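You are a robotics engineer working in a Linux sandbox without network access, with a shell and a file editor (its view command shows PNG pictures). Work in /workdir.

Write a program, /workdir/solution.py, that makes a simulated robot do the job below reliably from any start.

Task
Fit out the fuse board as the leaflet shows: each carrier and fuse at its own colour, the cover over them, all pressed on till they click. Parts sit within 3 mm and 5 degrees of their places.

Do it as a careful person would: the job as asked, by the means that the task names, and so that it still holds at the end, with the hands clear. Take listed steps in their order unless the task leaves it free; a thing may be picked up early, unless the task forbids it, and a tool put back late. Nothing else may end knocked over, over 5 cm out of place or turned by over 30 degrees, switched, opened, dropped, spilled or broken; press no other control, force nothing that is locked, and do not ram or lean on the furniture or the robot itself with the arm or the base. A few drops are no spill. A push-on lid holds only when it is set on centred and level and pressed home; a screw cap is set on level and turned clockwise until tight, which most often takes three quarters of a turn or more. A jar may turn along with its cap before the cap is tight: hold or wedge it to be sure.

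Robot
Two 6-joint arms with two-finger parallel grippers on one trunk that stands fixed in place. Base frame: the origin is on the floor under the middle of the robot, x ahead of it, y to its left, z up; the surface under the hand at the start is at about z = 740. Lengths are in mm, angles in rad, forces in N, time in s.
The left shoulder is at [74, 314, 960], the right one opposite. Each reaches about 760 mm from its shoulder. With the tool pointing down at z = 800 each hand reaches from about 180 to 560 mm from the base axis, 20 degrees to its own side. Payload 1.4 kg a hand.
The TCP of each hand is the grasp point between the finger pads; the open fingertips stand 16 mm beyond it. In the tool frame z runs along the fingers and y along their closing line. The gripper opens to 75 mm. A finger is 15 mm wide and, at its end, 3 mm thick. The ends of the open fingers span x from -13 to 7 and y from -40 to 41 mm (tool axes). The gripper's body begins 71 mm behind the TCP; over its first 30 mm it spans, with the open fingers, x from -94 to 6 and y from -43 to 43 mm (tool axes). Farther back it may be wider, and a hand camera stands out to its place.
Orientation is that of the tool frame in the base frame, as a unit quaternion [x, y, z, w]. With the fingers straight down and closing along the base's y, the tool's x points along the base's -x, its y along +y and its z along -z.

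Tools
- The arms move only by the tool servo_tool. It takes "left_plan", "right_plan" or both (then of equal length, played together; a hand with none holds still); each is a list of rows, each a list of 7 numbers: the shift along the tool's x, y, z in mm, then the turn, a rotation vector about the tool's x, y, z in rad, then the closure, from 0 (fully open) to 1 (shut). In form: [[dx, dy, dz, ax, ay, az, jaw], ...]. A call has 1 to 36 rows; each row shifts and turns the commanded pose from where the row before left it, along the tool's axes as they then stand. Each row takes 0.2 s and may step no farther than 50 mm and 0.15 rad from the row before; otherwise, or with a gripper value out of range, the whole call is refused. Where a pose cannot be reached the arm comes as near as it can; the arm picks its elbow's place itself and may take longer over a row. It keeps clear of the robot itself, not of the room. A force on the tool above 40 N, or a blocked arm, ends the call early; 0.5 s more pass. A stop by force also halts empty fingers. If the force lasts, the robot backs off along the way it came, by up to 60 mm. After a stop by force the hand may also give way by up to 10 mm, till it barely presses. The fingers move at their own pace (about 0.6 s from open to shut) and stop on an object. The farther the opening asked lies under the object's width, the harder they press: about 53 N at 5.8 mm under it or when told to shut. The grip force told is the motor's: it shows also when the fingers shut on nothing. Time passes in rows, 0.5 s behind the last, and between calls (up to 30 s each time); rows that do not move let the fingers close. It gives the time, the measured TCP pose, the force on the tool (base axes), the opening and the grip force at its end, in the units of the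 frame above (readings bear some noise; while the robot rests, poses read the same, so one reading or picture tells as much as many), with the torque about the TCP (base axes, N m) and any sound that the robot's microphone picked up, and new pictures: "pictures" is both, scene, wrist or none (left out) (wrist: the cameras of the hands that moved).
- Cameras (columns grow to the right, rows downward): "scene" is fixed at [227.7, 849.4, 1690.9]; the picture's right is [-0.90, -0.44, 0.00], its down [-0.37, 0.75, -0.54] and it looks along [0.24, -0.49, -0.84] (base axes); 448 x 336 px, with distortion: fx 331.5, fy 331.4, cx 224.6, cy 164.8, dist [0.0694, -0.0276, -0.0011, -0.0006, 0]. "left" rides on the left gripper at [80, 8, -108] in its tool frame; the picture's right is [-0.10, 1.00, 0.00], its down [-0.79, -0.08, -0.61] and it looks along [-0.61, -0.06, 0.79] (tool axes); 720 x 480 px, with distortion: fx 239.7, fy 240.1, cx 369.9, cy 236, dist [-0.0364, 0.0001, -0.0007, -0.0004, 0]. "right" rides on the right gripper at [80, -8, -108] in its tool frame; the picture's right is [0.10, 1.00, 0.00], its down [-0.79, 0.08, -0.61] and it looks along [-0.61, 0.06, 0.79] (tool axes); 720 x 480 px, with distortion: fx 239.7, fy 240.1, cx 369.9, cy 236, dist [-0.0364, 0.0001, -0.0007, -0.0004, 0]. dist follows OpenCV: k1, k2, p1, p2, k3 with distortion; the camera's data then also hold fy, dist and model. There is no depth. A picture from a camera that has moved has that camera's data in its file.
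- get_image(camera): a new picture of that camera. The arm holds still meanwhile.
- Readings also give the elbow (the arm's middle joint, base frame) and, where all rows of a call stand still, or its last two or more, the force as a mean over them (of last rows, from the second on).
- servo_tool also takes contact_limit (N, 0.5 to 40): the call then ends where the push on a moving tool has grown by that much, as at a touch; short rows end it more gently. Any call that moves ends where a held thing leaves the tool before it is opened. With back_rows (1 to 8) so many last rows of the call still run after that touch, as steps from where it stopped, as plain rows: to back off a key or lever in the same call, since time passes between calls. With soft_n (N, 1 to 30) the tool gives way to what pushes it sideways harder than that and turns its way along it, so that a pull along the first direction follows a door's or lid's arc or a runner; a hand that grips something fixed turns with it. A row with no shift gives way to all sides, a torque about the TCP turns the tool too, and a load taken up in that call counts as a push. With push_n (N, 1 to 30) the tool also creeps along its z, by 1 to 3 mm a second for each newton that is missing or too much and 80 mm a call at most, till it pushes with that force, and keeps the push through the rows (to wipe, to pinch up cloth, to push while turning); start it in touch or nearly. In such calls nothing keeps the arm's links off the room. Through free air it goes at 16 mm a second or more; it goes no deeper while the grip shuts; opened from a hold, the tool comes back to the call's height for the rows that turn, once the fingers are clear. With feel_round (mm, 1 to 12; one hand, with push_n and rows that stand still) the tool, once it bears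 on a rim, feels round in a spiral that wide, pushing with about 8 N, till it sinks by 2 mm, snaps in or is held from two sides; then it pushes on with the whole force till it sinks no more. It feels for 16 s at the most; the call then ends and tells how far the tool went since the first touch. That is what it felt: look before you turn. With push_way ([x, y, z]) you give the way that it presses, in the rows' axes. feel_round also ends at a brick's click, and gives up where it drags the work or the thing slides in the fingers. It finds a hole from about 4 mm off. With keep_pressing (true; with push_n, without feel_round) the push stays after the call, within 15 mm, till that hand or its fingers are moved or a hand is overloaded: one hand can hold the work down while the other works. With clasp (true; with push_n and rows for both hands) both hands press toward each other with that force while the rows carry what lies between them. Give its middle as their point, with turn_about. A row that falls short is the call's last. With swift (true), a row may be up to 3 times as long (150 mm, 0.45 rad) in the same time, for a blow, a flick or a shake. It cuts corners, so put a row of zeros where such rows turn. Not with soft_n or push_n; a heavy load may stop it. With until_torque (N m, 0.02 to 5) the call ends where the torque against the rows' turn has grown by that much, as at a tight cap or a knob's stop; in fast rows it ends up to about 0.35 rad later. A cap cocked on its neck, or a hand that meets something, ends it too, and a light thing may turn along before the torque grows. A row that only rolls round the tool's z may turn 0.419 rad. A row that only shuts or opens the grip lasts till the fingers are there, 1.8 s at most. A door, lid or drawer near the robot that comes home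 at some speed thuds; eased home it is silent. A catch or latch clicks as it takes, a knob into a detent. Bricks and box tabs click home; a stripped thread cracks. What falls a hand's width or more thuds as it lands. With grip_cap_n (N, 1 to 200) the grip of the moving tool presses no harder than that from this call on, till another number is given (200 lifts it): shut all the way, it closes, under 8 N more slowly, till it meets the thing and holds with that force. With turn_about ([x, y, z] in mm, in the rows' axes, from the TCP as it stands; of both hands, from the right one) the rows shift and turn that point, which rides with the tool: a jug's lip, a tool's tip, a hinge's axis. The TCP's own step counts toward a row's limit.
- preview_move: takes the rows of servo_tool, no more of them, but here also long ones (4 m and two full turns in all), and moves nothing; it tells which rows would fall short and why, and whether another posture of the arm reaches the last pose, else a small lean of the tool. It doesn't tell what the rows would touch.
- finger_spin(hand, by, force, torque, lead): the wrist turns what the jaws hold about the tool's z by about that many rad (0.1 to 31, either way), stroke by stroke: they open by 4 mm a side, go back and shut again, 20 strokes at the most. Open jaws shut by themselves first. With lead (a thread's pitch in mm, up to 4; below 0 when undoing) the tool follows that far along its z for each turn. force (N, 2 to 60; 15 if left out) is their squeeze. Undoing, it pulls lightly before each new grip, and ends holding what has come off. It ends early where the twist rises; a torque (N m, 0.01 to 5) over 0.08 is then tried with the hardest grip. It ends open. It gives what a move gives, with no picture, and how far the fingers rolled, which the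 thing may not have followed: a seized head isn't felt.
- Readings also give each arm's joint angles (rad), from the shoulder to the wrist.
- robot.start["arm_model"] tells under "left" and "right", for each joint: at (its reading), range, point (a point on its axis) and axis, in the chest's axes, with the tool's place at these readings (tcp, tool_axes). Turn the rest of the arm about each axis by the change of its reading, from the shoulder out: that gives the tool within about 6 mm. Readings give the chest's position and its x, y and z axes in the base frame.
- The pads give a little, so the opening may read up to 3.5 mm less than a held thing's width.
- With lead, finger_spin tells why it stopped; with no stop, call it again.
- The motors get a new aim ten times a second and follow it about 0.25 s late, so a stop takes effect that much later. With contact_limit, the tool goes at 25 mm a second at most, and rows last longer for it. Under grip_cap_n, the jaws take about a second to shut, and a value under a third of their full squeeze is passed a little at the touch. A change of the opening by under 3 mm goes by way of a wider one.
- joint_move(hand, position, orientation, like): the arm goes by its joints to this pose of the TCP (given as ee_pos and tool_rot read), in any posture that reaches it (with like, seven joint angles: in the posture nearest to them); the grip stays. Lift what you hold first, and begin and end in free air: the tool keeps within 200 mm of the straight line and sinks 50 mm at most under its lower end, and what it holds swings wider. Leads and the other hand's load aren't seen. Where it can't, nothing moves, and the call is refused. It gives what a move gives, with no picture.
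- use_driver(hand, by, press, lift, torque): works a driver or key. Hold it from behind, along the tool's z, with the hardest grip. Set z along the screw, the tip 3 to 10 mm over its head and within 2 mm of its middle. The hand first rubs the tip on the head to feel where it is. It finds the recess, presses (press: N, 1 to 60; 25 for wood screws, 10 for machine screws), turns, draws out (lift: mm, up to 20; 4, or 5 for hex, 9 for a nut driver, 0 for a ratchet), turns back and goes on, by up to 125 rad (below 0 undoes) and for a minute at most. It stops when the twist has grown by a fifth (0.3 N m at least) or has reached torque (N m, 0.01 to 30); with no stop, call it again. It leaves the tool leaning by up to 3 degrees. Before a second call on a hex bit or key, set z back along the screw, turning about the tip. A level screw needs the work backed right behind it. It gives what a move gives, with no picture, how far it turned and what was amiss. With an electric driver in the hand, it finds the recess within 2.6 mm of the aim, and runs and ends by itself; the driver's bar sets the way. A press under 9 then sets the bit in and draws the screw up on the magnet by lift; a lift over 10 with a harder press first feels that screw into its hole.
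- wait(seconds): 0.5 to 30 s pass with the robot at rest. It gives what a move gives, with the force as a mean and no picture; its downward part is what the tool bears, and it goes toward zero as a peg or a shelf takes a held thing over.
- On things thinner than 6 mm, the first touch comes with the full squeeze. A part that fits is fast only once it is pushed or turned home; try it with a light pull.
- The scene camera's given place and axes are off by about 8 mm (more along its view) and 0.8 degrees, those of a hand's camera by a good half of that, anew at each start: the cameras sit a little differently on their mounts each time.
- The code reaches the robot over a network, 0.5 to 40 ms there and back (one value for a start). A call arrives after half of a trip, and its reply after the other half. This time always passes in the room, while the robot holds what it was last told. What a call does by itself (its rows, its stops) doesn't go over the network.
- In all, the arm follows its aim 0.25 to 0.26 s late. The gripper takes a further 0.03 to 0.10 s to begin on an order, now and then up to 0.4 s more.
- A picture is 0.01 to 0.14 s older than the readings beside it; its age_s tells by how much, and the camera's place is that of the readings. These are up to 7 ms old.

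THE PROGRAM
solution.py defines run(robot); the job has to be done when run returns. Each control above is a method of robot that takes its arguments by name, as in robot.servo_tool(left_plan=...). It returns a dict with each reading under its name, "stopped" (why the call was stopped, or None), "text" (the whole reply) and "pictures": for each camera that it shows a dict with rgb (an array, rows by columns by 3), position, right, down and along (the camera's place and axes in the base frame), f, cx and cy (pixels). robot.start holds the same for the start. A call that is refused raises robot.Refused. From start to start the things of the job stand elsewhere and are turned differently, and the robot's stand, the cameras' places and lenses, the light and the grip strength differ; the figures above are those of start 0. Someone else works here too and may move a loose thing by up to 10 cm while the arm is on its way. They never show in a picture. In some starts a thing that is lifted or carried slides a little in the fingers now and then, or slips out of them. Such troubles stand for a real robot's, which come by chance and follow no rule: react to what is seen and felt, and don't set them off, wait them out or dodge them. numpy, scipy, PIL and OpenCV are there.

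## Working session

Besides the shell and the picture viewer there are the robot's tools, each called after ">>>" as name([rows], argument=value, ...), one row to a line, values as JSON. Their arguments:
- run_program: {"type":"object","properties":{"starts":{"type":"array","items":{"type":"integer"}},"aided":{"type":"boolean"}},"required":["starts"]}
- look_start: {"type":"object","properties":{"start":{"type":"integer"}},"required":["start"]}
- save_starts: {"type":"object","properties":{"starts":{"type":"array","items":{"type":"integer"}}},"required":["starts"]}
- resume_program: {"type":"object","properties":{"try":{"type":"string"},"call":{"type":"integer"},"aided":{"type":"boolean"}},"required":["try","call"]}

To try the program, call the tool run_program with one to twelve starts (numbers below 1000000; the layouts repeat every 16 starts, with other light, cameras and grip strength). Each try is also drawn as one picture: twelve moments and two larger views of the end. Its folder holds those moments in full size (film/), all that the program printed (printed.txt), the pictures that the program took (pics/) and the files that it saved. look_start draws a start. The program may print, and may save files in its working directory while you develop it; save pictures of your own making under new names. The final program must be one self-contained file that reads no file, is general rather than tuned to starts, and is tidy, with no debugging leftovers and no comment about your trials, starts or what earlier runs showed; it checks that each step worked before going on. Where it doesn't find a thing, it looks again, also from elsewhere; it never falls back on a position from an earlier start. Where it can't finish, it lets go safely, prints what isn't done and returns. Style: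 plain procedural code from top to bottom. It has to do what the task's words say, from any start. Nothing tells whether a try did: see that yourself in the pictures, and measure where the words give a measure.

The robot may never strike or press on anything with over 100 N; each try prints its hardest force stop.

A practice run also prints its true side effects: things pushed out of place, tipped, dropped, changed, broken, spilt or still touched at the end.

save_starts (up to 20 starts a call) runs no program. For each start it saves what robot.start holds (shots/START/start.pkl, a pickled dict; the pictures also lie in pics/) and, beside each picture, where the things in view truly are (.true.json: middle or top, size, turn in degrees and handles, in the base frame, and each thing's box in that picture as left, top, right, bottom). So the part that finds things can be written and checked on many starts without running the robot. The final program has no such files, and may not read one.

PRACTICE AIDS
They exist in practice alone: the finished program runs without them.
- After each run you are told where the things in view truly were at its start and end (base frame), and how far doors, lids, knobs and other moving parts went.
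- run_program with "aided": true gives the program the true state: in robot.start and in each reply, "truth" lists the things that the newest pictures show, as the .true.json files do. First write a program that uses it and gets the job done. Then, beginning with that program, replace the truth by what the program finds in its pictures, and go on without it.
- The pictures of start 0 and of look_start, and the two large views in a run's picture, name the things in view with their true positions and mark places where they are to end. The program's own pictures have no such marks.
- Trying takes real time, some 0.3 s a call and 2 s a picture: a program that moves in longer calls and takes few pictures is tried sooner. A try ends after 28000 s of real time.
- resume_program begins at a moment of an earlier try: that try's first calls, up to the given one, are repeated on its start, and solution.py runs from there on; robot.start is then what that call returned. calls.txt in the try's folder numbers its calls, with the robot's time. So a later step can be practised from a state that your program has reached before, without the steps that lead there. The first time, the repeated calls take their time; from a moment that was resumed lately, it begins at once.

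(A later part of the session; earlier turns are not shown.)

>>> run_program(starts=[0], aided=true)

```text
start 0: the program ran to its end; ended at 40 s after 19 calls; force stops 0; side effects: none; picture: runs/004_start0/film.png
truly, at the start (base frame, mm): slate fuse board middle [442.0, 283.0, 758.0], turned 15.0 degrees; green fuse carrier middle [414.0, 485.0, 769.0], turned -101.0 degrees; green fuse middle [354.0, -16.0, 757.0], turned -85.0 degrees; yellow fuse carrier middle [340.0, 657.0, 761.0], turned 56.0 degrees; yellow fuse middle [532.0, -21.0, 747.0], turned 67.0 degrees; red fuse carrier middle [451.0, 423.0, 769.0], turned -92.0 degrees; red fuse middle [342.0, 131.0, 747.0], turned -51.0 degrees; blue fuse carrier middle [496.0, 540.0, 769.0], turned -96.0 degrees; blue fuse middle [359.0, -64.0, 757.0], turned -85.0 degrees; clear fuse cover middle [604.0, -140.0, 783.0], turned -22.0 degrees; fuse holder middle [357.0, -41.0, 747.0], turned -85.0 degrees; carrier holder middle [454.0, 513.0, 751.0], turned -92.0 degrees
truly, at the end (base frame, mm): slate fuse board middle [442.0, 283.0, 758.0], turned 15.0 degrees; green fuse carrier middle [414.0, 485.0, 769.0], turned -101.0 degrees; green fuse middle [354.0, -16.0, 757.0], turned -85.0 degrees; yellow fuse carrier middle [338.0, 648.0, 754.0], turned 41.0 degrees; yellow fuse middle [532.0, -21.0, 747.0], turned 67.0 degrees; red fuse carrier middle [451.0, 423.0, 769.0], turned -92.0 degrees; red fuse middle [342.0, 131.0, 747.0], turned -51.0 degrees; blue fuse carrier middle [496.0, 540.0, 769.0], turned -96.0 degrees; blue fuse middle [359.0, -64.0, 757.0], turned -85.0 degrees; clear fuse cover middle [604.0, -140.0, 783.0], turned -22.0 degrees; carrier holder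 middle [454.0, 513.0, 751.0], turned -92.0 degrees; leaflet middle [780.0, 315.0, 873.0], turned -100.0 degrees; fuse holder middle [357.0, -41.0, 747.0], turned -85.0 degrees
very row is in reach': '', 'truth': [{'name': 'slate fuse board', 'centre': [442.0, 283.0, 758.0], 'size': [250.0, 131.0, 37.0], 'yaw': 15.0, 'tilt': 0, 'foot_top_z': [740.0, 777.0]}, {'name': 'green fuse carrier', 'centre': [414.0, 485.0, 769.0], 'size': [26.0, 68.0, 41.0], 'yaw': -101.0, 'tilt': 0, 'foot_top_z': [748.0, 789.0]}, {'name': 'green fuse', 'centre': [354.0, -16.0, 757.0], 'size': [14.0, 51.0, 14.0], 'yaw': -85.0, 'tilt': 5, 'foot_top_z': [750.0, 765.0]}, {'name': 'yellow fuse carrier', 'centre': [338.0, 648.0, 754.0], 'size': [26.0, 68.0, 41.0], 'yaw': 41.0, 'tilt': 50, 'foot_top_z': [731.0, 778.0]}, {'name': 'yellow fuse', 'centre': [532.0, -21.0, 747.0], 'size': [14.0, 51.0, 14.0], 'yaw': 67.0, 'tilt': 0, 'foot_top_z': [740.0, 754.0]}, {'name': 'red fuse carrier', 'centre': [451.0, 423.0, 769.0], 'size': [26.0, 68.0, 41.0], 'yaw': -92.0, 'tilt': 0, 'foot_top_z': [748.0, 789.0]}, {'name': 'red fuse', 'centre': [342.0, 131.0, 747.0], 'size': [14.0, 51.0, 14.0], 'yaw': -51.0, 'tilt': 0, 'foot_top_z': [740.0, 754.0]}, {'name': 'blue fuse carrier', 'centre': [496.0, 540.0, 769.0], 'size': [26.0, 68.0, 41.0], 'yaw': -96.0, 'tilt': 0, 'foot_top_z': [748.0, 789.0]}, {'name': 'blue fuse', 'centre': [359.0, -64.0, 757.0], 'size': [14.0, 51.0, 14.0], 'yaw': -85.0, 'tilt': 5, 'foot_top_z': [750.0, 765.0]}, {'name': 'clear fuse cover', 'centre': [604.0, -140.0, 783.0], 'size': [204.0, 84.0, 86.0], 'yaw': -22.0, 'tilt': 0, 'foot_top_z': [740.0, 826.0]}, {'name': 'fuse holder', 'centre': [357.0, -41.0, 747.0], 'size': [200.0, 75.0, 14.0], 'yaw': -85.0, 'tilt': 0, 'foot_top_z': [740.0, 754.0]}, {'name':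 'carrier holder', 'centre': [454.0, 513.0, 751.0], 'size': [230.0, 85.0, 22.0], 'yaw': -92.0, 'tilt': 0, 'foot_top_z': [740.0, 762.0]}, {'name': 'leaflet', 'centre': [780.0, 315.0, 873.0], 'size': [420.0, 193.0, 265.0], 'yaw': -100.0, 'tilt': 0, 'foot_top_z': [740.0, 1005.0]}], 'pictures': {}}
right [380. -30. 810.] err [-9.2 -2.3  3.7] [-0.23  1.38 -0.69] [-8.4, -5.0, -1.4] None [0.641, 0.819, 0.0, 1.346, 1.0, 1.559, 0.654]
right [350. 120. 810.] err [  8.1 -28.5   1.3] [  1.73  -0.46 -12.66] [-3.1, -4.5, -0.1] None [0.895, 1.353, 0.0, 0.318, 1.442, 1.56, 0.244]
right [ 450. -100.  900.] err [-33.5 -45.5  -9. ] [  0.25  -0.07 -11.17] [8.9, 3.1, -0.4] None [0.382, 0.656, 0.0, 1.304, 1.178, 1.567, 0.229]
right [ 600. -140.  880.] err [-58.2 -78.8   7. ] [-1.000e-02  1.070e+00 -1.232e+01] [-8.1, -1.6, 0.5] None [0.168, 0.667, 0.0, 1.316, 0.744, 1.581, 0.031]
```

```bash
cd /workdir; cut -c1-420 runs/004_start0/printed.txt; ls runs/004_start0 runs/004_start0/pics | tr '\n' ' '; head -5 runs/004_start0/calls.txt | cut -c1-300
```

```text
['Refused', 'start']
[{'name': 'slate fuse board', 'centre': [442.0, 283.0, 758.0], 'size': [250.0, 131.0, 37.0], 'yaw': 15.0, 'tilt': 0, 'foot_top_z': [740.0, 777.0]}, {'name': 'green fuse carrier', 'centre': [414.0, 485.0, 769.0], 'size': [26.0, 68.0, 41.0], 'yaw': -101.0, 'tilt': 0, 'foot_top_z': [748.0, 789.0]}, {'name': 'green fuse', 'centre': [354.0, -16.0, 757.0], 'size': [14.0, 51.0, 14.0], 'yaw': -85.0, 'tilt': 5, 'foot_top_z': 
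left [440. 283. 900.] err [-0.9  2.7  0.2] [-0.23 -0.34 -1.15] [-9.4, 0.5, -3.5] None [0.035, 0.614, 0.0, 1.335, 1.185, 1.567, 0.012]
time_s: 2.6
left_ee_pos: [439.1, 285.7, 900.2]
left_tool_rot: [0.01, 1.0, -0.002, 0.003]
left_wrist_force: [-9.4, 0.5, -3.5]
left_wrist_torque: [0.07, -0.04, -0.09]
left_finger_gap: 74.9
left_finger_force: 0.1
left_joint angles: [0.035, 0.614, 0.0, 1.335, 1.185, 1.567, 0.012]
left_elbow: [230.8, 292.4, 1176.8]
right_ee_pos: [268.1, -20.3, 965.3]
right_tool_rot: [-0.011, 1.0, 0.008, -0.004]
right_wrist_force: [0.1, -0.7, -0.2]
right_wrist_torque: [0.01, 0.02, 0.0]
right_finger_gap: 75.1
right_finger_force: 0.0
right_joint angles: [0.831, 0.403, 0.0, 1.398, 1.333, 1.555, 0.81]
right_elbow: [140.6, -209.3, 1202.9]
left joints allow a turn about the tool's z of: [2.094, -2.094]
chest position: [-0.1, 0.0, 960.0]
chest axes: [[1.0, 0.0, 0.0], [0.0, 1.0, 0.0], [0.0, 0.0, 1.0]]
dict_keys(['stopped', 'text', 'time_s', 'left_ee_pos', 'left_tool_rot', 'left_wrist_force', 'left_wrist_torque', 'left_finger_gap', 'left_finger_force', 'left_joint angles', 'left_elbow', 'right_ee_pos', 'right_tool_rot', 'right_wrist_force', 'right_wrist_torque', 'right_finger_gap', 'right_finger_force', 'right_joint angles', 'right_elbow', "left joints allow a turn about the tool's z of", 'chest position', 'chest a
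[{'name': 'slate fuse board', 'centre': [442.0, 283.0, 758.0], 'size': [250.0, 131.0, 37.0], 'yaw': 15.0, 'tilt': 0, 'foot_top_z': [740.0, 777.0]}, {'name': 'green fuse carrier', 'centre': [414.0, 485.0, 769.0], 'size': [26.0, 68.0, 41.0], 'yaw': -101.0, 'tilt': 0, 'foot_top_z': [748.0, 789.0]}, {'name': 'green fuse', 'centre': [354.0, -16.0, 757.0], 'size': [14.0, 51.0, 14.0], 'yaw': -85.0, 'tilt': 5, 'foot_top_z': 
left [440. 283. 900.] err [-0.7  1.6  0.5] [-0.34 -0.46 -0.46] [-9.7, 1.4, -1.8] None [0.035, 0.614, 0.0, 1.335, 1.185, 1.567, 0.026]
left [440. 283. 900.] err [-0.6  1.6  0.5] [-0.34 -0.46 -0.46] [-10.5, 1.0, -3.0] None [0.035, 0.614, 0.0, 1.335, 1.185, 1.567, 0.026]
left [470. 283. 830.] err [-12.7   1.6   2.5] [-0.23  1.95 -0.46] [-10.8, 0.6, 0.1] None [0.035, 0.796, 0.0, 1.311, 1.07, 1.567, 0.026]
left [440. 283. 830.] err [-3.9 -4.1 -6.6] [-0.28  1.52 -1.76] [7.0, -1.1, -0.7] None [-0.061, 0.531, 0.0, 1.794, 0.845, 1.567, 1.74]
left [440. 283. 830.] err [-3.9  1.1 -8.1] [0.07 1.97 2.66] [8.9, 0.4, -1.6] None [0.145, 0.632, 0.0, 1.637, 0.908, 1.566, -1.119]
left [450. 500. 840.] err [4.4 2.7 5.6] [ 0.92 -1.37 -1.95] [-11.5, -5.3, -0.3] None [-0.428, 0.895, 0.0, 1.068, 1.15, 1.576, -0.464]
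left [360. 657. 810.] err [0.1 3.1 6.4] [ 1.63 -0.51 -1.84] [-10.9, -12.7, -0.5] None [-0.869, 1.096, 0.0, 0.805, 1.211, 1.583, -0.03]
left [360. 657. 810.] err [ -1.7  -7.8 -12.4] [-1.61  1.93 -2.82] [9.5, 11.0, -1.4] None [-0.955, 0.941, 0.0, 1.182, 1.059, 1.583, 1.44]
left [360. 657. 810.] err [ -0.7  -6.3 -12.2] [-1.4   1.85 -1.33] [6.0, 7.3, -1.5] None [-0.955, 0.939, 0.0, 1.185, 1.056, 1.583, 1.466]
left [ 450.  400. 1000.] err [-15.7  41.9 -49.2] [-0.12  1.96 24.37] [0.0, -0.4, -4.7] None [-0.368, 0.766, 0.0, 0.887, 1.522, 1.574, 0.058]
left [ 720.  200. 1000.] err [-247.4  230.5  -22.3] [-2.87 28.81 30.2 ] [-4.3, -0.2, 1.3] None [-0.311, 0.805, 0.0, 0.691, 1.536, 1.574, 0.054]
left [740. 280. 960.] err [-314.4  213.2  -40.1] [-5.22 33.83 30.45] [7.9, 4.0, 1.9] None [-0.461, 0.552, 0.0, 1.342, 1.052, 1.648, 0.052]
left [720. 100. 960.] err [-215.7  238.4  -33.9] [-2.12 29.78 30.2 ] [-10.8, -1.2, -3.2] None [-0.098, 0.609, 0.0, 1.232, 1.03, 1.592, 0.19]
{'stopped': None, 'text': 'every row is in reach', 'every row is in reach': '', 'truth': [{'name': 'slate fuse board', 'centre': [442.0, 283.0, 758.0], 'size': [250.0, 131.0, 37.0], 'yaw': 15.0, 'tilt': 0, 'foot_top_z': [740.0, 777.0]}, {'name': 'green fuse carrier', 'centre': [414.0, 485.0, 769.0], 'size': [26.0, 68.0, 41.0], 'yaw': -101.0, 'tilt': 0, 'foot_top_z': [748.0, 789.0]}, {'name': 'green fuse', 'centre': [
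right [380. -30. 810.] err [-9.2 -2.3  3.7] [-0.23  1.38 -0.69] [-8.4, -5.0, -1.4] None [0.641, 0.819, 0.0, 1.346, 1.0, 1.559, 0.654]
right [350. 120. 810.] err [  8.1 -28.5   1.3] [  1.73  -0.46 -12.66] [-3.1, -4.5, -0.1] None [0.895, 1.353, 0.0, 0.318, 1.442, 1.56, 0.244]
right [ 450. -100.  900.] err [-33.5 -45.5  -9. ] [  0.25  -0.07 -11.17] [8.9, 3.1, -0.4] None [0.382, 0.656, 0.0, 1.304, 1.178, 1.567, 0.229]
right [ 600. -140.  880.] err [-58.2 -78.8   7. ] [-1.000e-02  1.070e+00 -1.232e+01] [-8.1, -1.6, 0.5] None [0.168, 0.667, 0.0, 1.316, 0.744, 1.581, 0.031]
runs/004_start0: calls.txt film film.png pics printed.txt solution.py  runs/004_start0/pics: 000_left.json 000_left.png 000_right.json 000_right.png 000_scene.json 000_scene.png 001_left.json 001_left.png 004_left.json 004_left.png 006_left.json 006_left.png 007_left.json 007_left.png 009_left.json 009_left.png 010_left.json 010_left.png 011_left.json 011_left.png 013_left.json 013_left.png 016_left.json 016_left.png 017_left.json 017_left.png 018_left.json 018_left.png 020_right.json 020_right.png 022_right.json 022_right.png 024_right.json 024_right.png 1 2.6 s servo_tool
2 3.3 s servo_tool
3 4.0 s servo_tool
4 5.2 s servo_tool
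5 9.2 s servo_tool
```

View /workdir/runs/004_start0/film.png

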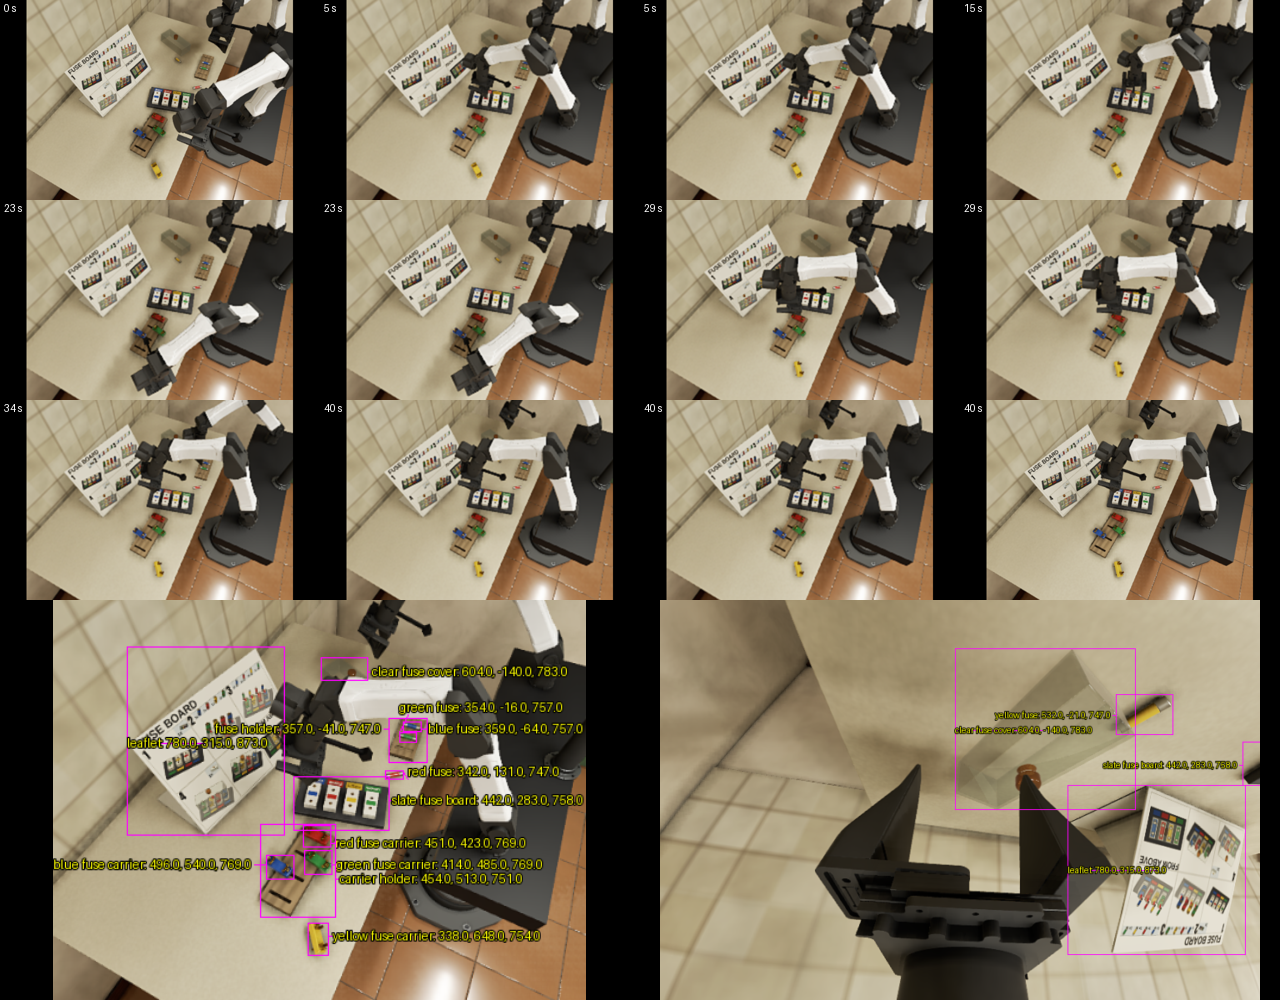

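```bash
cd /workdir; cat > mont.py <<'EOF'
#!/usr/bin/env python3
# mont.py out cols scale [crop x0,y0,x1,y1|-] files...
import sys,cv2,numpy as np,os
out,cols,sc,crop=sys.argv[1],int(sys.argv[2]),float(sys.argv[3]),sys.argv[4]
ims=[]
for f in sys.argv[5:]:
    c=crop
    if '@' in f: f,c=f.split('@')
    im=cv2.imread(f)
    if c!='-':
        x0,y0,x1,y1=map(int,c.split(',')); im=im[y0:y1,x0:x1]
    im=cv2.resize(im,None,fx=sc,fy=sc,interpolation=cv2.INTER_CUBIC if sc>1 else cv2.INTER_AREA)
    cv2.putText(im,os.path.basename(f)[:-4],(4,14),0,0.5,(255,0,255),1)
    ims.append(im)
H=max(i.shape[0] for i in ims);W=max(i.shape[1] for i in ims)
ims=[cv2.copyMakeBorder(i,0,H-i.shape[0],0,W-i.shape[1],0) for i in ims]
while len(ims)%cols: ims.append(np.zeros_like(ims[0]))
cv2.imwrite(out,np.vstack([np.hstack(ims[i:i+cols]) for i in range(0,len(ims),cols)]))
EOF
chmod +x mont.py; P=runs/004_start0/pics; ./mont.py v/a.png 2 1 - $P/{001,004,006,007,009,010}_left.png; ./mont.py v/b.png 2 1 - $P/{011,013,018}_left.png $P/020_right.png
```

```text
(no output)
```

View /workdir/v/a.png

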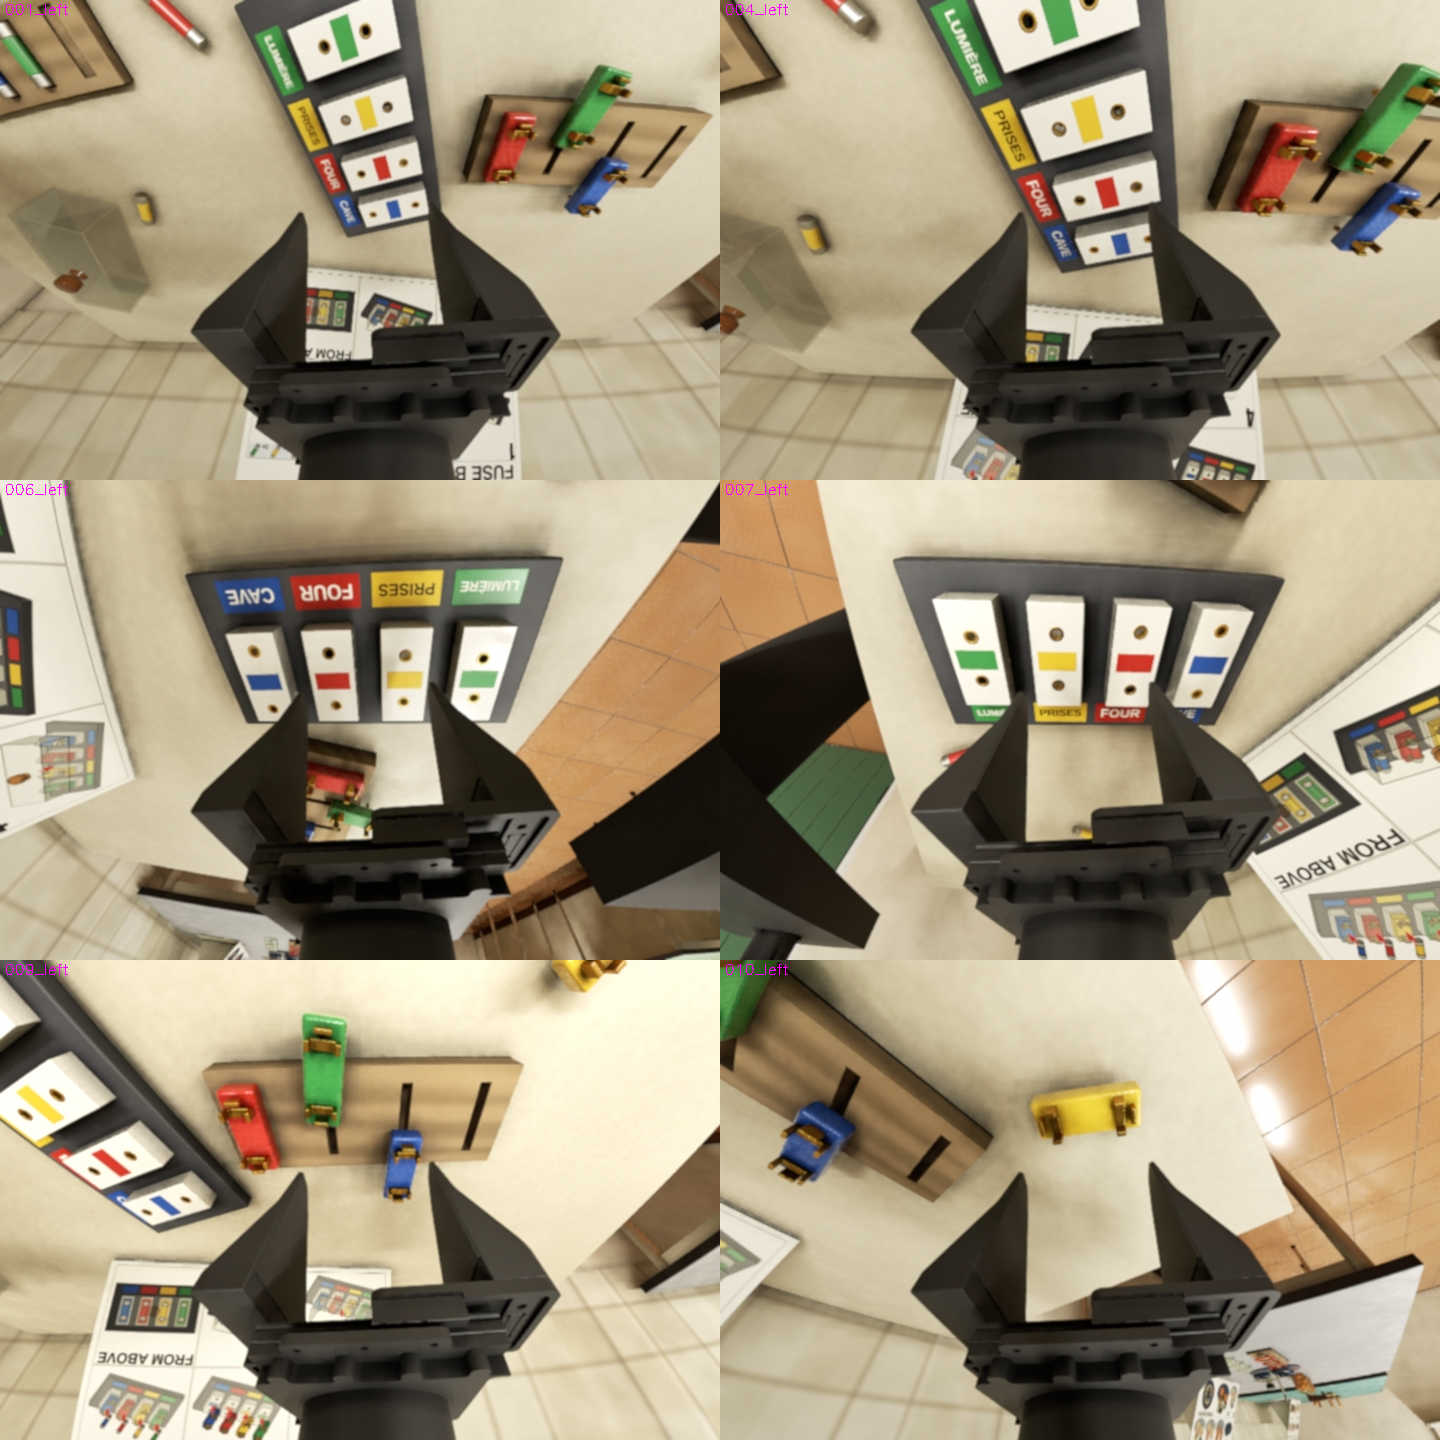

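View /workdir/v/b.png

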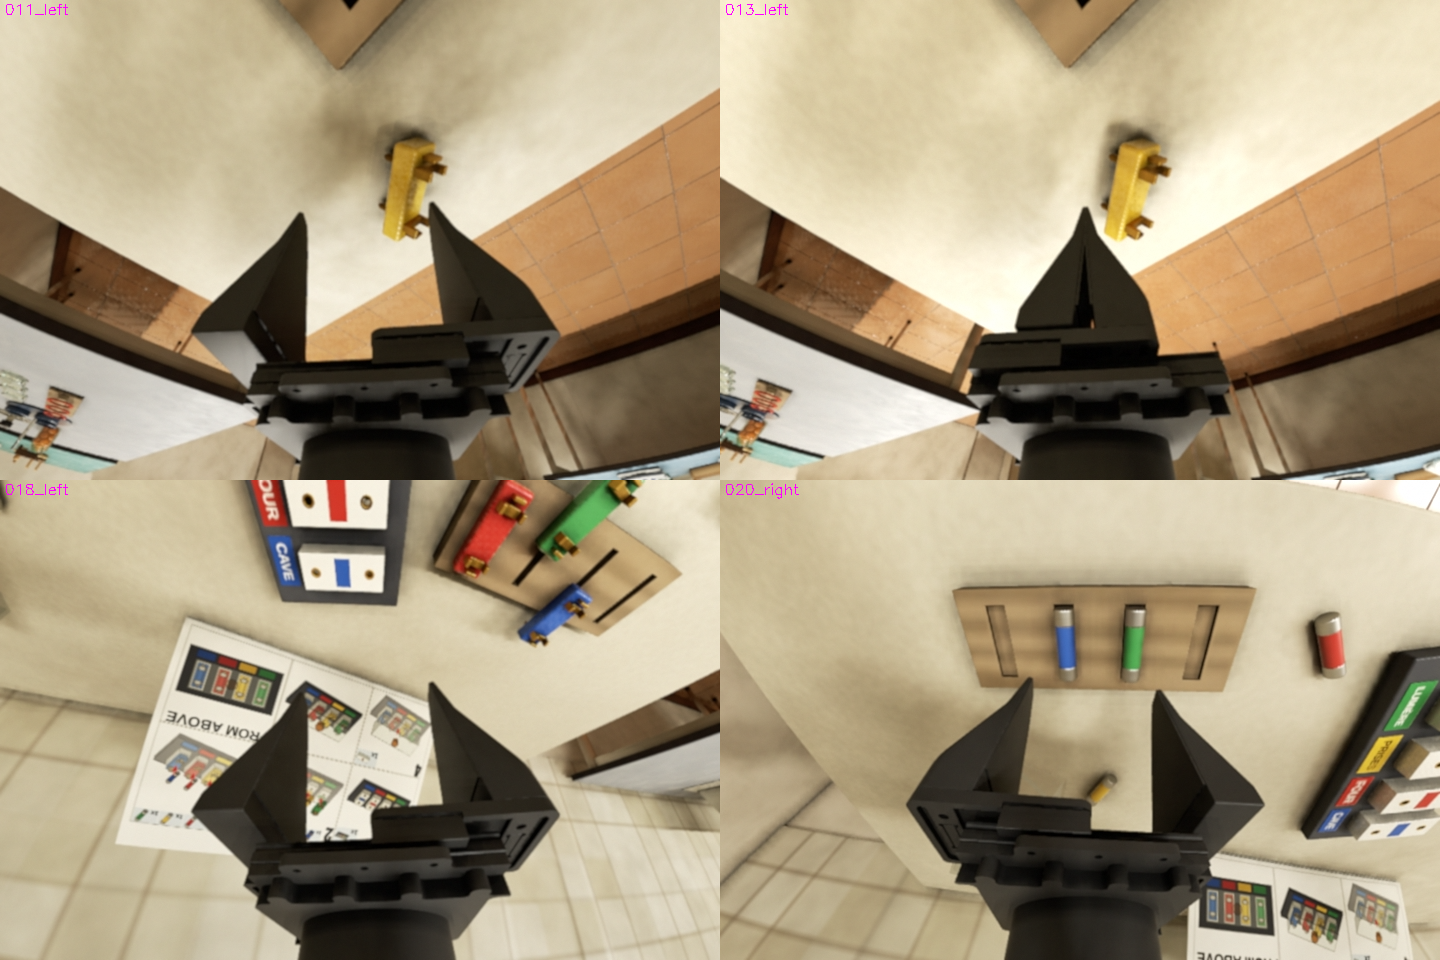

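```bash
cd /workdir; P=runs/004_start0/pics; ./mont.py v/a.png 1 3.4 170,60,580,260 $P/{006,007}_left.png
mkdir -p src; cat > src/kin.py <<'EOF'
import numpy as np
from scipy.spatial.transform import Rotation as Rot
BASE={'left':np.array([60.,300.,960.]),'right':np.array([60.,-300.,960.])}
def rx(a): c,s=np.cos(a),np.sin(a); return np.array([[1,0,0],[0,c,-s],[0,s,c]])
def ry(a): c,s=np.cos(a),np.sin(a); return np.array([[c,0,s],[0,1,0],[-s,0,c]])
def rz(a): c,s=np.cos(a),np.sin(a); return np.array([[c,-s,0],[s,c,0],[0,0,1]])
def fk(h,q,P=(20,264,245,60,73.9,166,44.5,0)):
    R=rz(q[0]); p=BASE[h]+R@[P[0],0,0]
    R=R@ry(q[1]); p=p+R@[0,0,P[1]]
    R=R@ry(q[2]); p=p+R@[-P[3],0,P[2]]
    R=R@ry(q[3]); p=p+R@[0,0,P[4]]
    R=R@rx(q[4])@rz(q[5]); p=p+R@[P[6],P[7],P[5]]
    T=np.eye(4);T[:3,:3]=R;T[:3,3]=p; return T
def myq(h,j):
    s=-1 if h=='left' else 1
    return np.array([s*j[0],j[1],j[3],j[4],s*(j[5]-np.pi/2),s*j[6]])
EOF
python3 - <<'EOF'
import sys; sys.path.insert(0,'/workdir/src')
from kin import *
import pickle,glob
from scipy.optimize import least_squares
D=[]
for f in glob.glob('/workdir/shots/*/start.pkl'):
    d=pickle.load(open(f,'rb'))
    for h in ('left','right'):
        m=d['arm_model'][h]; D.append((h,myq(h,m['at']),np.array(m['tcp'])+[0,0,960],np.array(m['tool_axes']).T))
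        p=d['pictures'][h]; R=np.array(m['tool_axes']).T
        if len(D)<7: print(h,R.T@(p['position']-D[-1][2]),(R.T@np.c_[p['right'],p['down'],p['along']]).T.round(4).tolist())
for h,q,p,R in D[:4]:
    T=fk(h,q); print(T[:3,3]-p,np.abs(T[:3,:3]-R).max())
f=lambda x:np.concatenate([fk(h,q,(20,264,245,60,73.9,*x))[:3,3]-p for h,q,p,R in D])
r=least_squares(f,[166,44.5,0]);print(r.x,r.fun.std())
EOF
```

```text
left [  79.71858    8.01584 -108.1203 ] [[-0.097, 0.9952, -0.0001], [-0.7869, -0.0768, -0.6122], [-0.6092, -0.0594, 0.7907]]
right [  79.54979   -7.75371 -108.11384] [[0.0978, 0.9953, -0.0001], [-0.7871, 0.0773, -0.612], [-0.609, 0.06, 0.7908]]
left [  79.84673    7.84169 -108.12135] [[-0.0987, 0.9951, 0.0004], [-0.7875, -0.0778, -0.6113], [-0.6083, -0.0608, 0.7913]]
right [  79.43513   -8.2064  -108.16865] [[0.0963, 0.9954, 0.0005], [-0.7876, 0.0764, -0.6113], [-0.6085, 0.0586, 0.7914]]
left [  79.9023     7.79262 -108.37723] [[-0.0987, 0.9952, -0.0012], [-0.7867, -0.0788, -0.6124], [-0.6095, -0.0595, 0.7906]]
right [  79.40788   -7.65563 -108.50351] [[0.0961, 0.9955, -0.001], [-0.7868, 0.0754, -0.6126], [-0.6098, 0.0595, 0.7903]]
[-0.43239979 -0.04055554  0.4414219 ] 0.00012795284560407198
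[-0.52473745  0.02246426  0.41579903] 0.00012203890116880764
[-0.437151   -0.00551248  0.3546327 ] 5.912607703385288e-05
[-0.55032909 -0.00710957  0.33249691] 0.0001903299102889197
[1.66402407e+02 4.40033265e+01 3.99827490e-03] 0.033835637415470354
```

View /workdir/v/a.png

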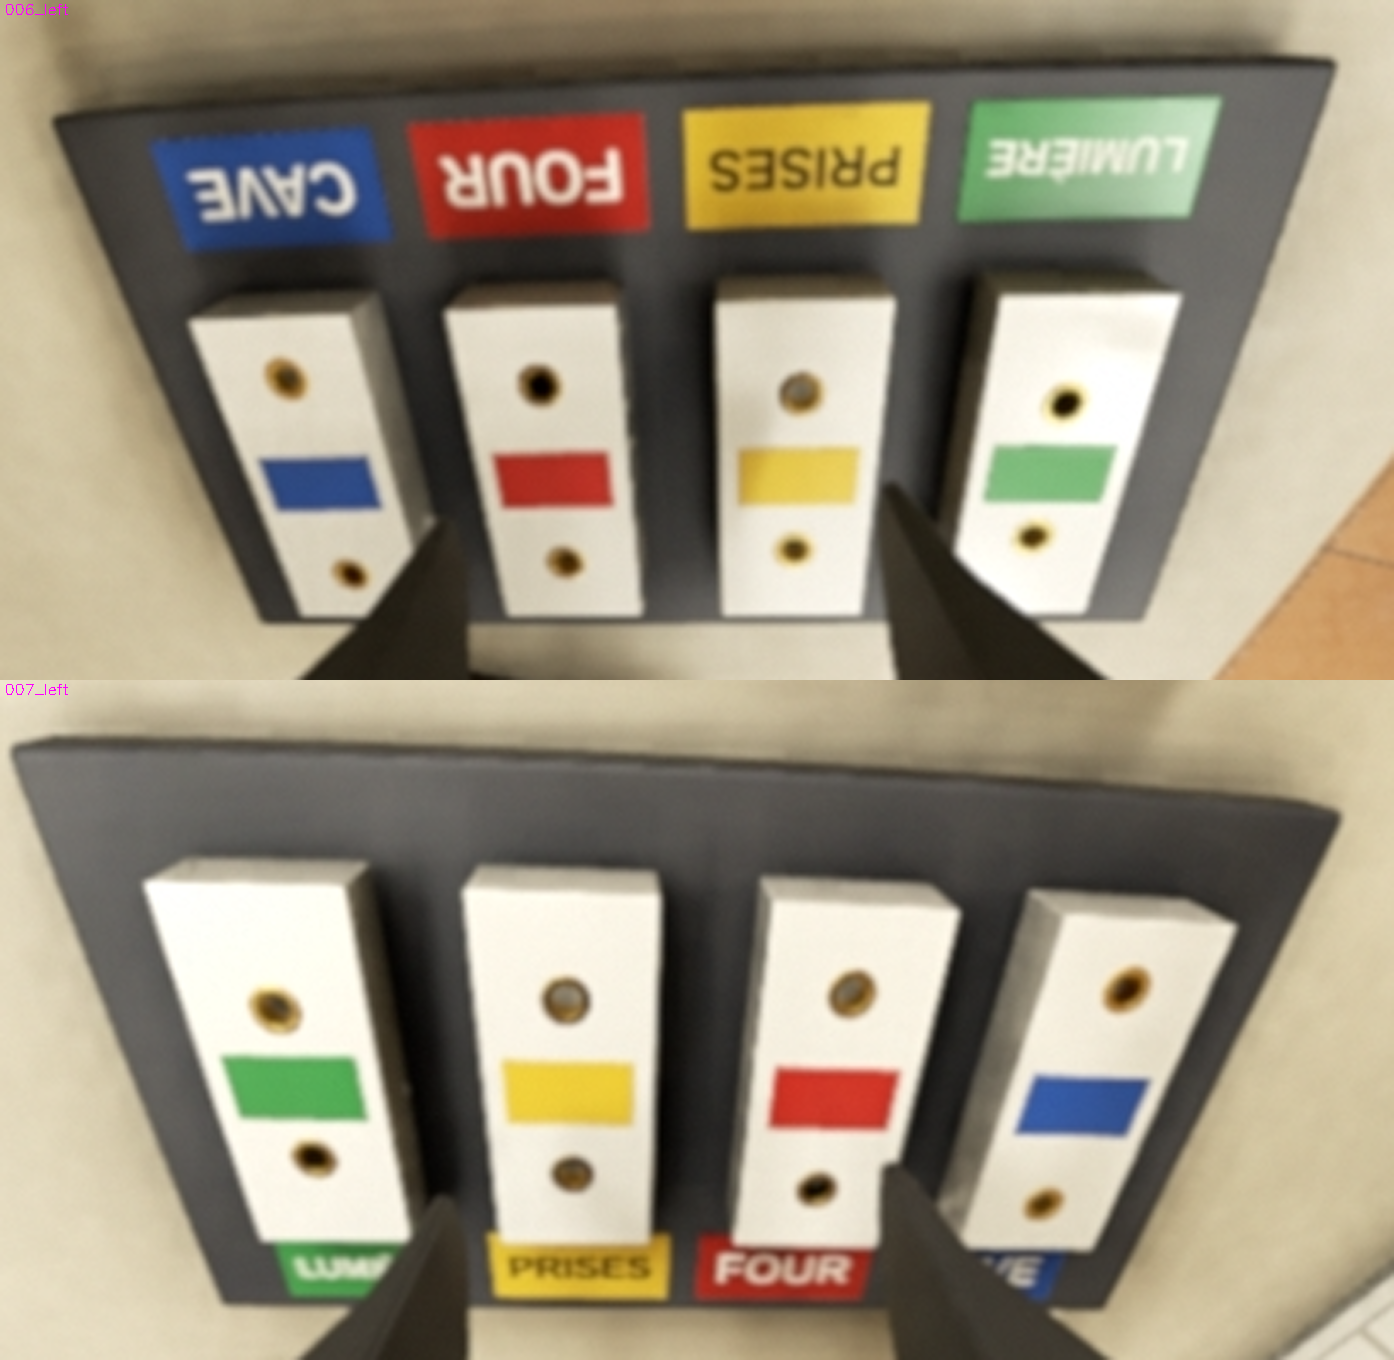

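```bash
cd /workdir; cat > src/kin.py <<'EOF'
import numpy as np, pickle, cv2
from scipy.spatial.transform import Rotation as Rot
np.set_printoptions(suppress=True,precision=3,linewidth=200)
BASE={'left':np.array([60.,300.,960.]),'right':np.array([60.,-300.,960.])}
def rx(a): c,s=np.cos(a),np.sin(a); return np.array([[1,0,0],[0,c,-s],[0,s,c]])
def ry(a): c,s=np.cos(a),np.sin(a); return np.array([[c,0,s],[0,1,0],[-s,0,c]])
def rz(a): c,s=np.cos(a),np.sin(a); return np.array([[c,-s,0],[s,c,0],[0,0,1]])
def fk(h,q):
    R=rz(q[0]); p=BASE[h]+R@[20,0,0]
    R=R@ry(q[1]); p=p+R@[0,0,264]
    R=R@ry(q[2]); p=p+R@[-60,0,245]
    R=R@ry(q[3]); p=p+R@[0,0,73.9]
    R=R@rx(q[4])@rz(q[5]); p=p+R@[44,0,166.4]
    T=np.eye(4);T[:3,:3]=R;T[:3,3]=p; return T
def myq(h,j):
    s=-1 if h=='left' else 1
    return np.array([s*j[0],j[1],j[3],j[4],s*(j[5]-np.pi/2),s*j[6]])
def ik(h,T):
    W=T[:3,3]-T[:3,:3]@[44,0,166.4]-BASE[h]
    q1=np.arctan2(W[1],W[0]); R=rz(-q1)@T[:3,:3]
    q5=-np.arcsin(R[1,2]); a=np.arctan2(R[0,2],R[2,2])%(2*np.pi); q6=np.arctan2(R[1,0],R[1,1])
    r=np.hypot(W[0],W[1])-20-73.9*np.sin(a); z=W[2]-73.9*np.cos(a)
    L1,L2=264,np.hypot(245,60); c=(r*r+z*z-L1*L1-L2*L2)/(2*L1*L2)
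    if abs(c)>1: return None
    e=np.arccos(c); q2=np.arctan2(r,z)-np.arctan2(L2*np.sin(e),L1+L2*c); q3=e+np.arctan2(60,245)
    q=np.array([q1,q2,q3,a-q2-q3,q5,q6])
    if abs(q[3])>1.5 or abs(q6)>2.03 or abs(q5)>1.5: return None
    return q
def pose(r,h):
    T=np.eye(4); T[:3,:3]=Rot.from_quat(r[h+'_tool_rot']).as_matrix(); T[:3,3]=r[h+'_ee_pos']; return T
def mk(p,yaw=0,tilt=0,tdir=0):
    T=np.eye(4); T[:3,3]=p; d=np.radians
    T[:3,:3]=rz(d(tdir))@ry(-d(tilt))@rz(d(yaw-tdir))@ry(np.pi); return T
def row(A,B,jaw):
    return [*map(float,A[:3,:3].T@(B[:3,3]-A[:3,3])),*map(float,Rot.from_matrix(A[:3,:3].T@B[:3,:3]).as_rotvec()),float(jaw)]
class Dev:
    def __init__(s,robot):
        s.robot=robot; s.r=robot.start; s.log=[]
        s.q={h:myq(h,s.r[h+'_joint angles']) for h in BASE}; s.jaw={h:(0 if s.r[h+'_finger_gap']>70 else 1) for h in BASE}
    def read(s,h): return myq(h,s.r[h+'_joint angles'])
    def path(s,h,qs,jaw=None,tag='',**kw):
        if jaw is not None: s.jaw[h]=jaw
        Ts=[fk(h,q) for q in [s.q[h]]+list(qs)]
        s.r=s.robot.servo_tool(**{h+'_plan':[row(a,b,s.jaw[h]) for a,b in zip(Ts,Ts[1:])]},**kw)
        s.q[h]=np.array(qs[-1]); s.log.append(dict(h=h,qs=np.array(qs),r=s.r,tag=tag,kw=kw)); return s.r
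    def goq(s,h,q,jaw=None,still=0,nmin=1,**kw):
        n=nmin
        while True:
            qs=[s.q[h]+(q-s.q[h])*i/n for i in range(n+1)]; Ts=[fk(h,x) for x in qs]
            rs=np.array([row(a,b,0) for a,b in zip(Ts,Ts[1:])])
            if np.linalg.norm(rs[:,:3],axis=1).max()<40 and np.linalg.norm(rs[:,3:6],axis=1).max()<0.14: break
            n+=1
        return s.path(h,qs[1:]+[q]*still,jaw,**kw)
    def go(s,h,T,jaw=None,**kw):
        q=ik(h,T)
        if q is None: print('no ik',T[:3,3]); return None
        return s.goq(h,q,jaw,**kw)
    def show(s,h,tag=''):
        r=s.r; print(tag,'t',r['time_s'],'cmd',fk(h,s.q[h])[:3,3].round(1),'pos',r[h+'_ee_pos'],'dq',((s.read(h)-s.q[h])*1000).round(0),'F',r[h+'_wrist_force'],'gap',r[h+'_finger_gap'],r[h+'_finger_force'],r['stopped'] or '',{k:v for k,v in r.items() if not k.startswith(('left','right','chest')) and k not in('text','stopped','time_s','truth','pictures')} or '')
    def save(s): pickle.dump((s.robot.start,s.log),open('log.pkl','wb'))
EOF
cat > src/e1.py <<'EOF'
def run(robot):
    d=Dev(robot); h='left'; rng=np.random.default_rng(0)
    try:
        d.go(h,mk([440,283,880],0)); d.show(h)
        q0=d.q[h].copy()
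        # friction: triangular wave on all joints
        for k in list(range(0,9))+list(range(7,-9,-1))+list(range(-7,1)):
            d.path(h,[q0+0.006*k*np.array([1,1,-1,1.5,1.5,1.5])],tag='fric'); print(k,((d.read(h)-q0)*1000).round(0),((d.read(h)-d.q[h])*1000).round(0))
        for i in range(3):
            d.r=robot.wait(seconds=2); d.show(h,'wait')
        n=0
        while n<36:
            T=mk([442+rng.uniform(-100,130),283+rng.uniform(-100,100),rng.uniform(830,900)],rng.uniform(-115,115),rng.uniform(0,25),rng.uniform(-90,90))
            if ik(h,T) is None: continue
            n+=1; d.go(h,T,pictures='wrist',still=2,tag='view'); d.show(h)
        for p,y,t in [([560,330,980],-10,60),([620,330,1000],-10,60),([620,230,1000],-10,60),([620,430,1000],-10,60)]:
            d.go(h,mk(p,y,t,y),jaw=1,pictures='wrist',still=2,tag='leaf'); d.show(h,'leaf')
    finally: d.save()
EOF
cat src/kin.py src/e1.py > solution.py
```

```text
(no output)
```

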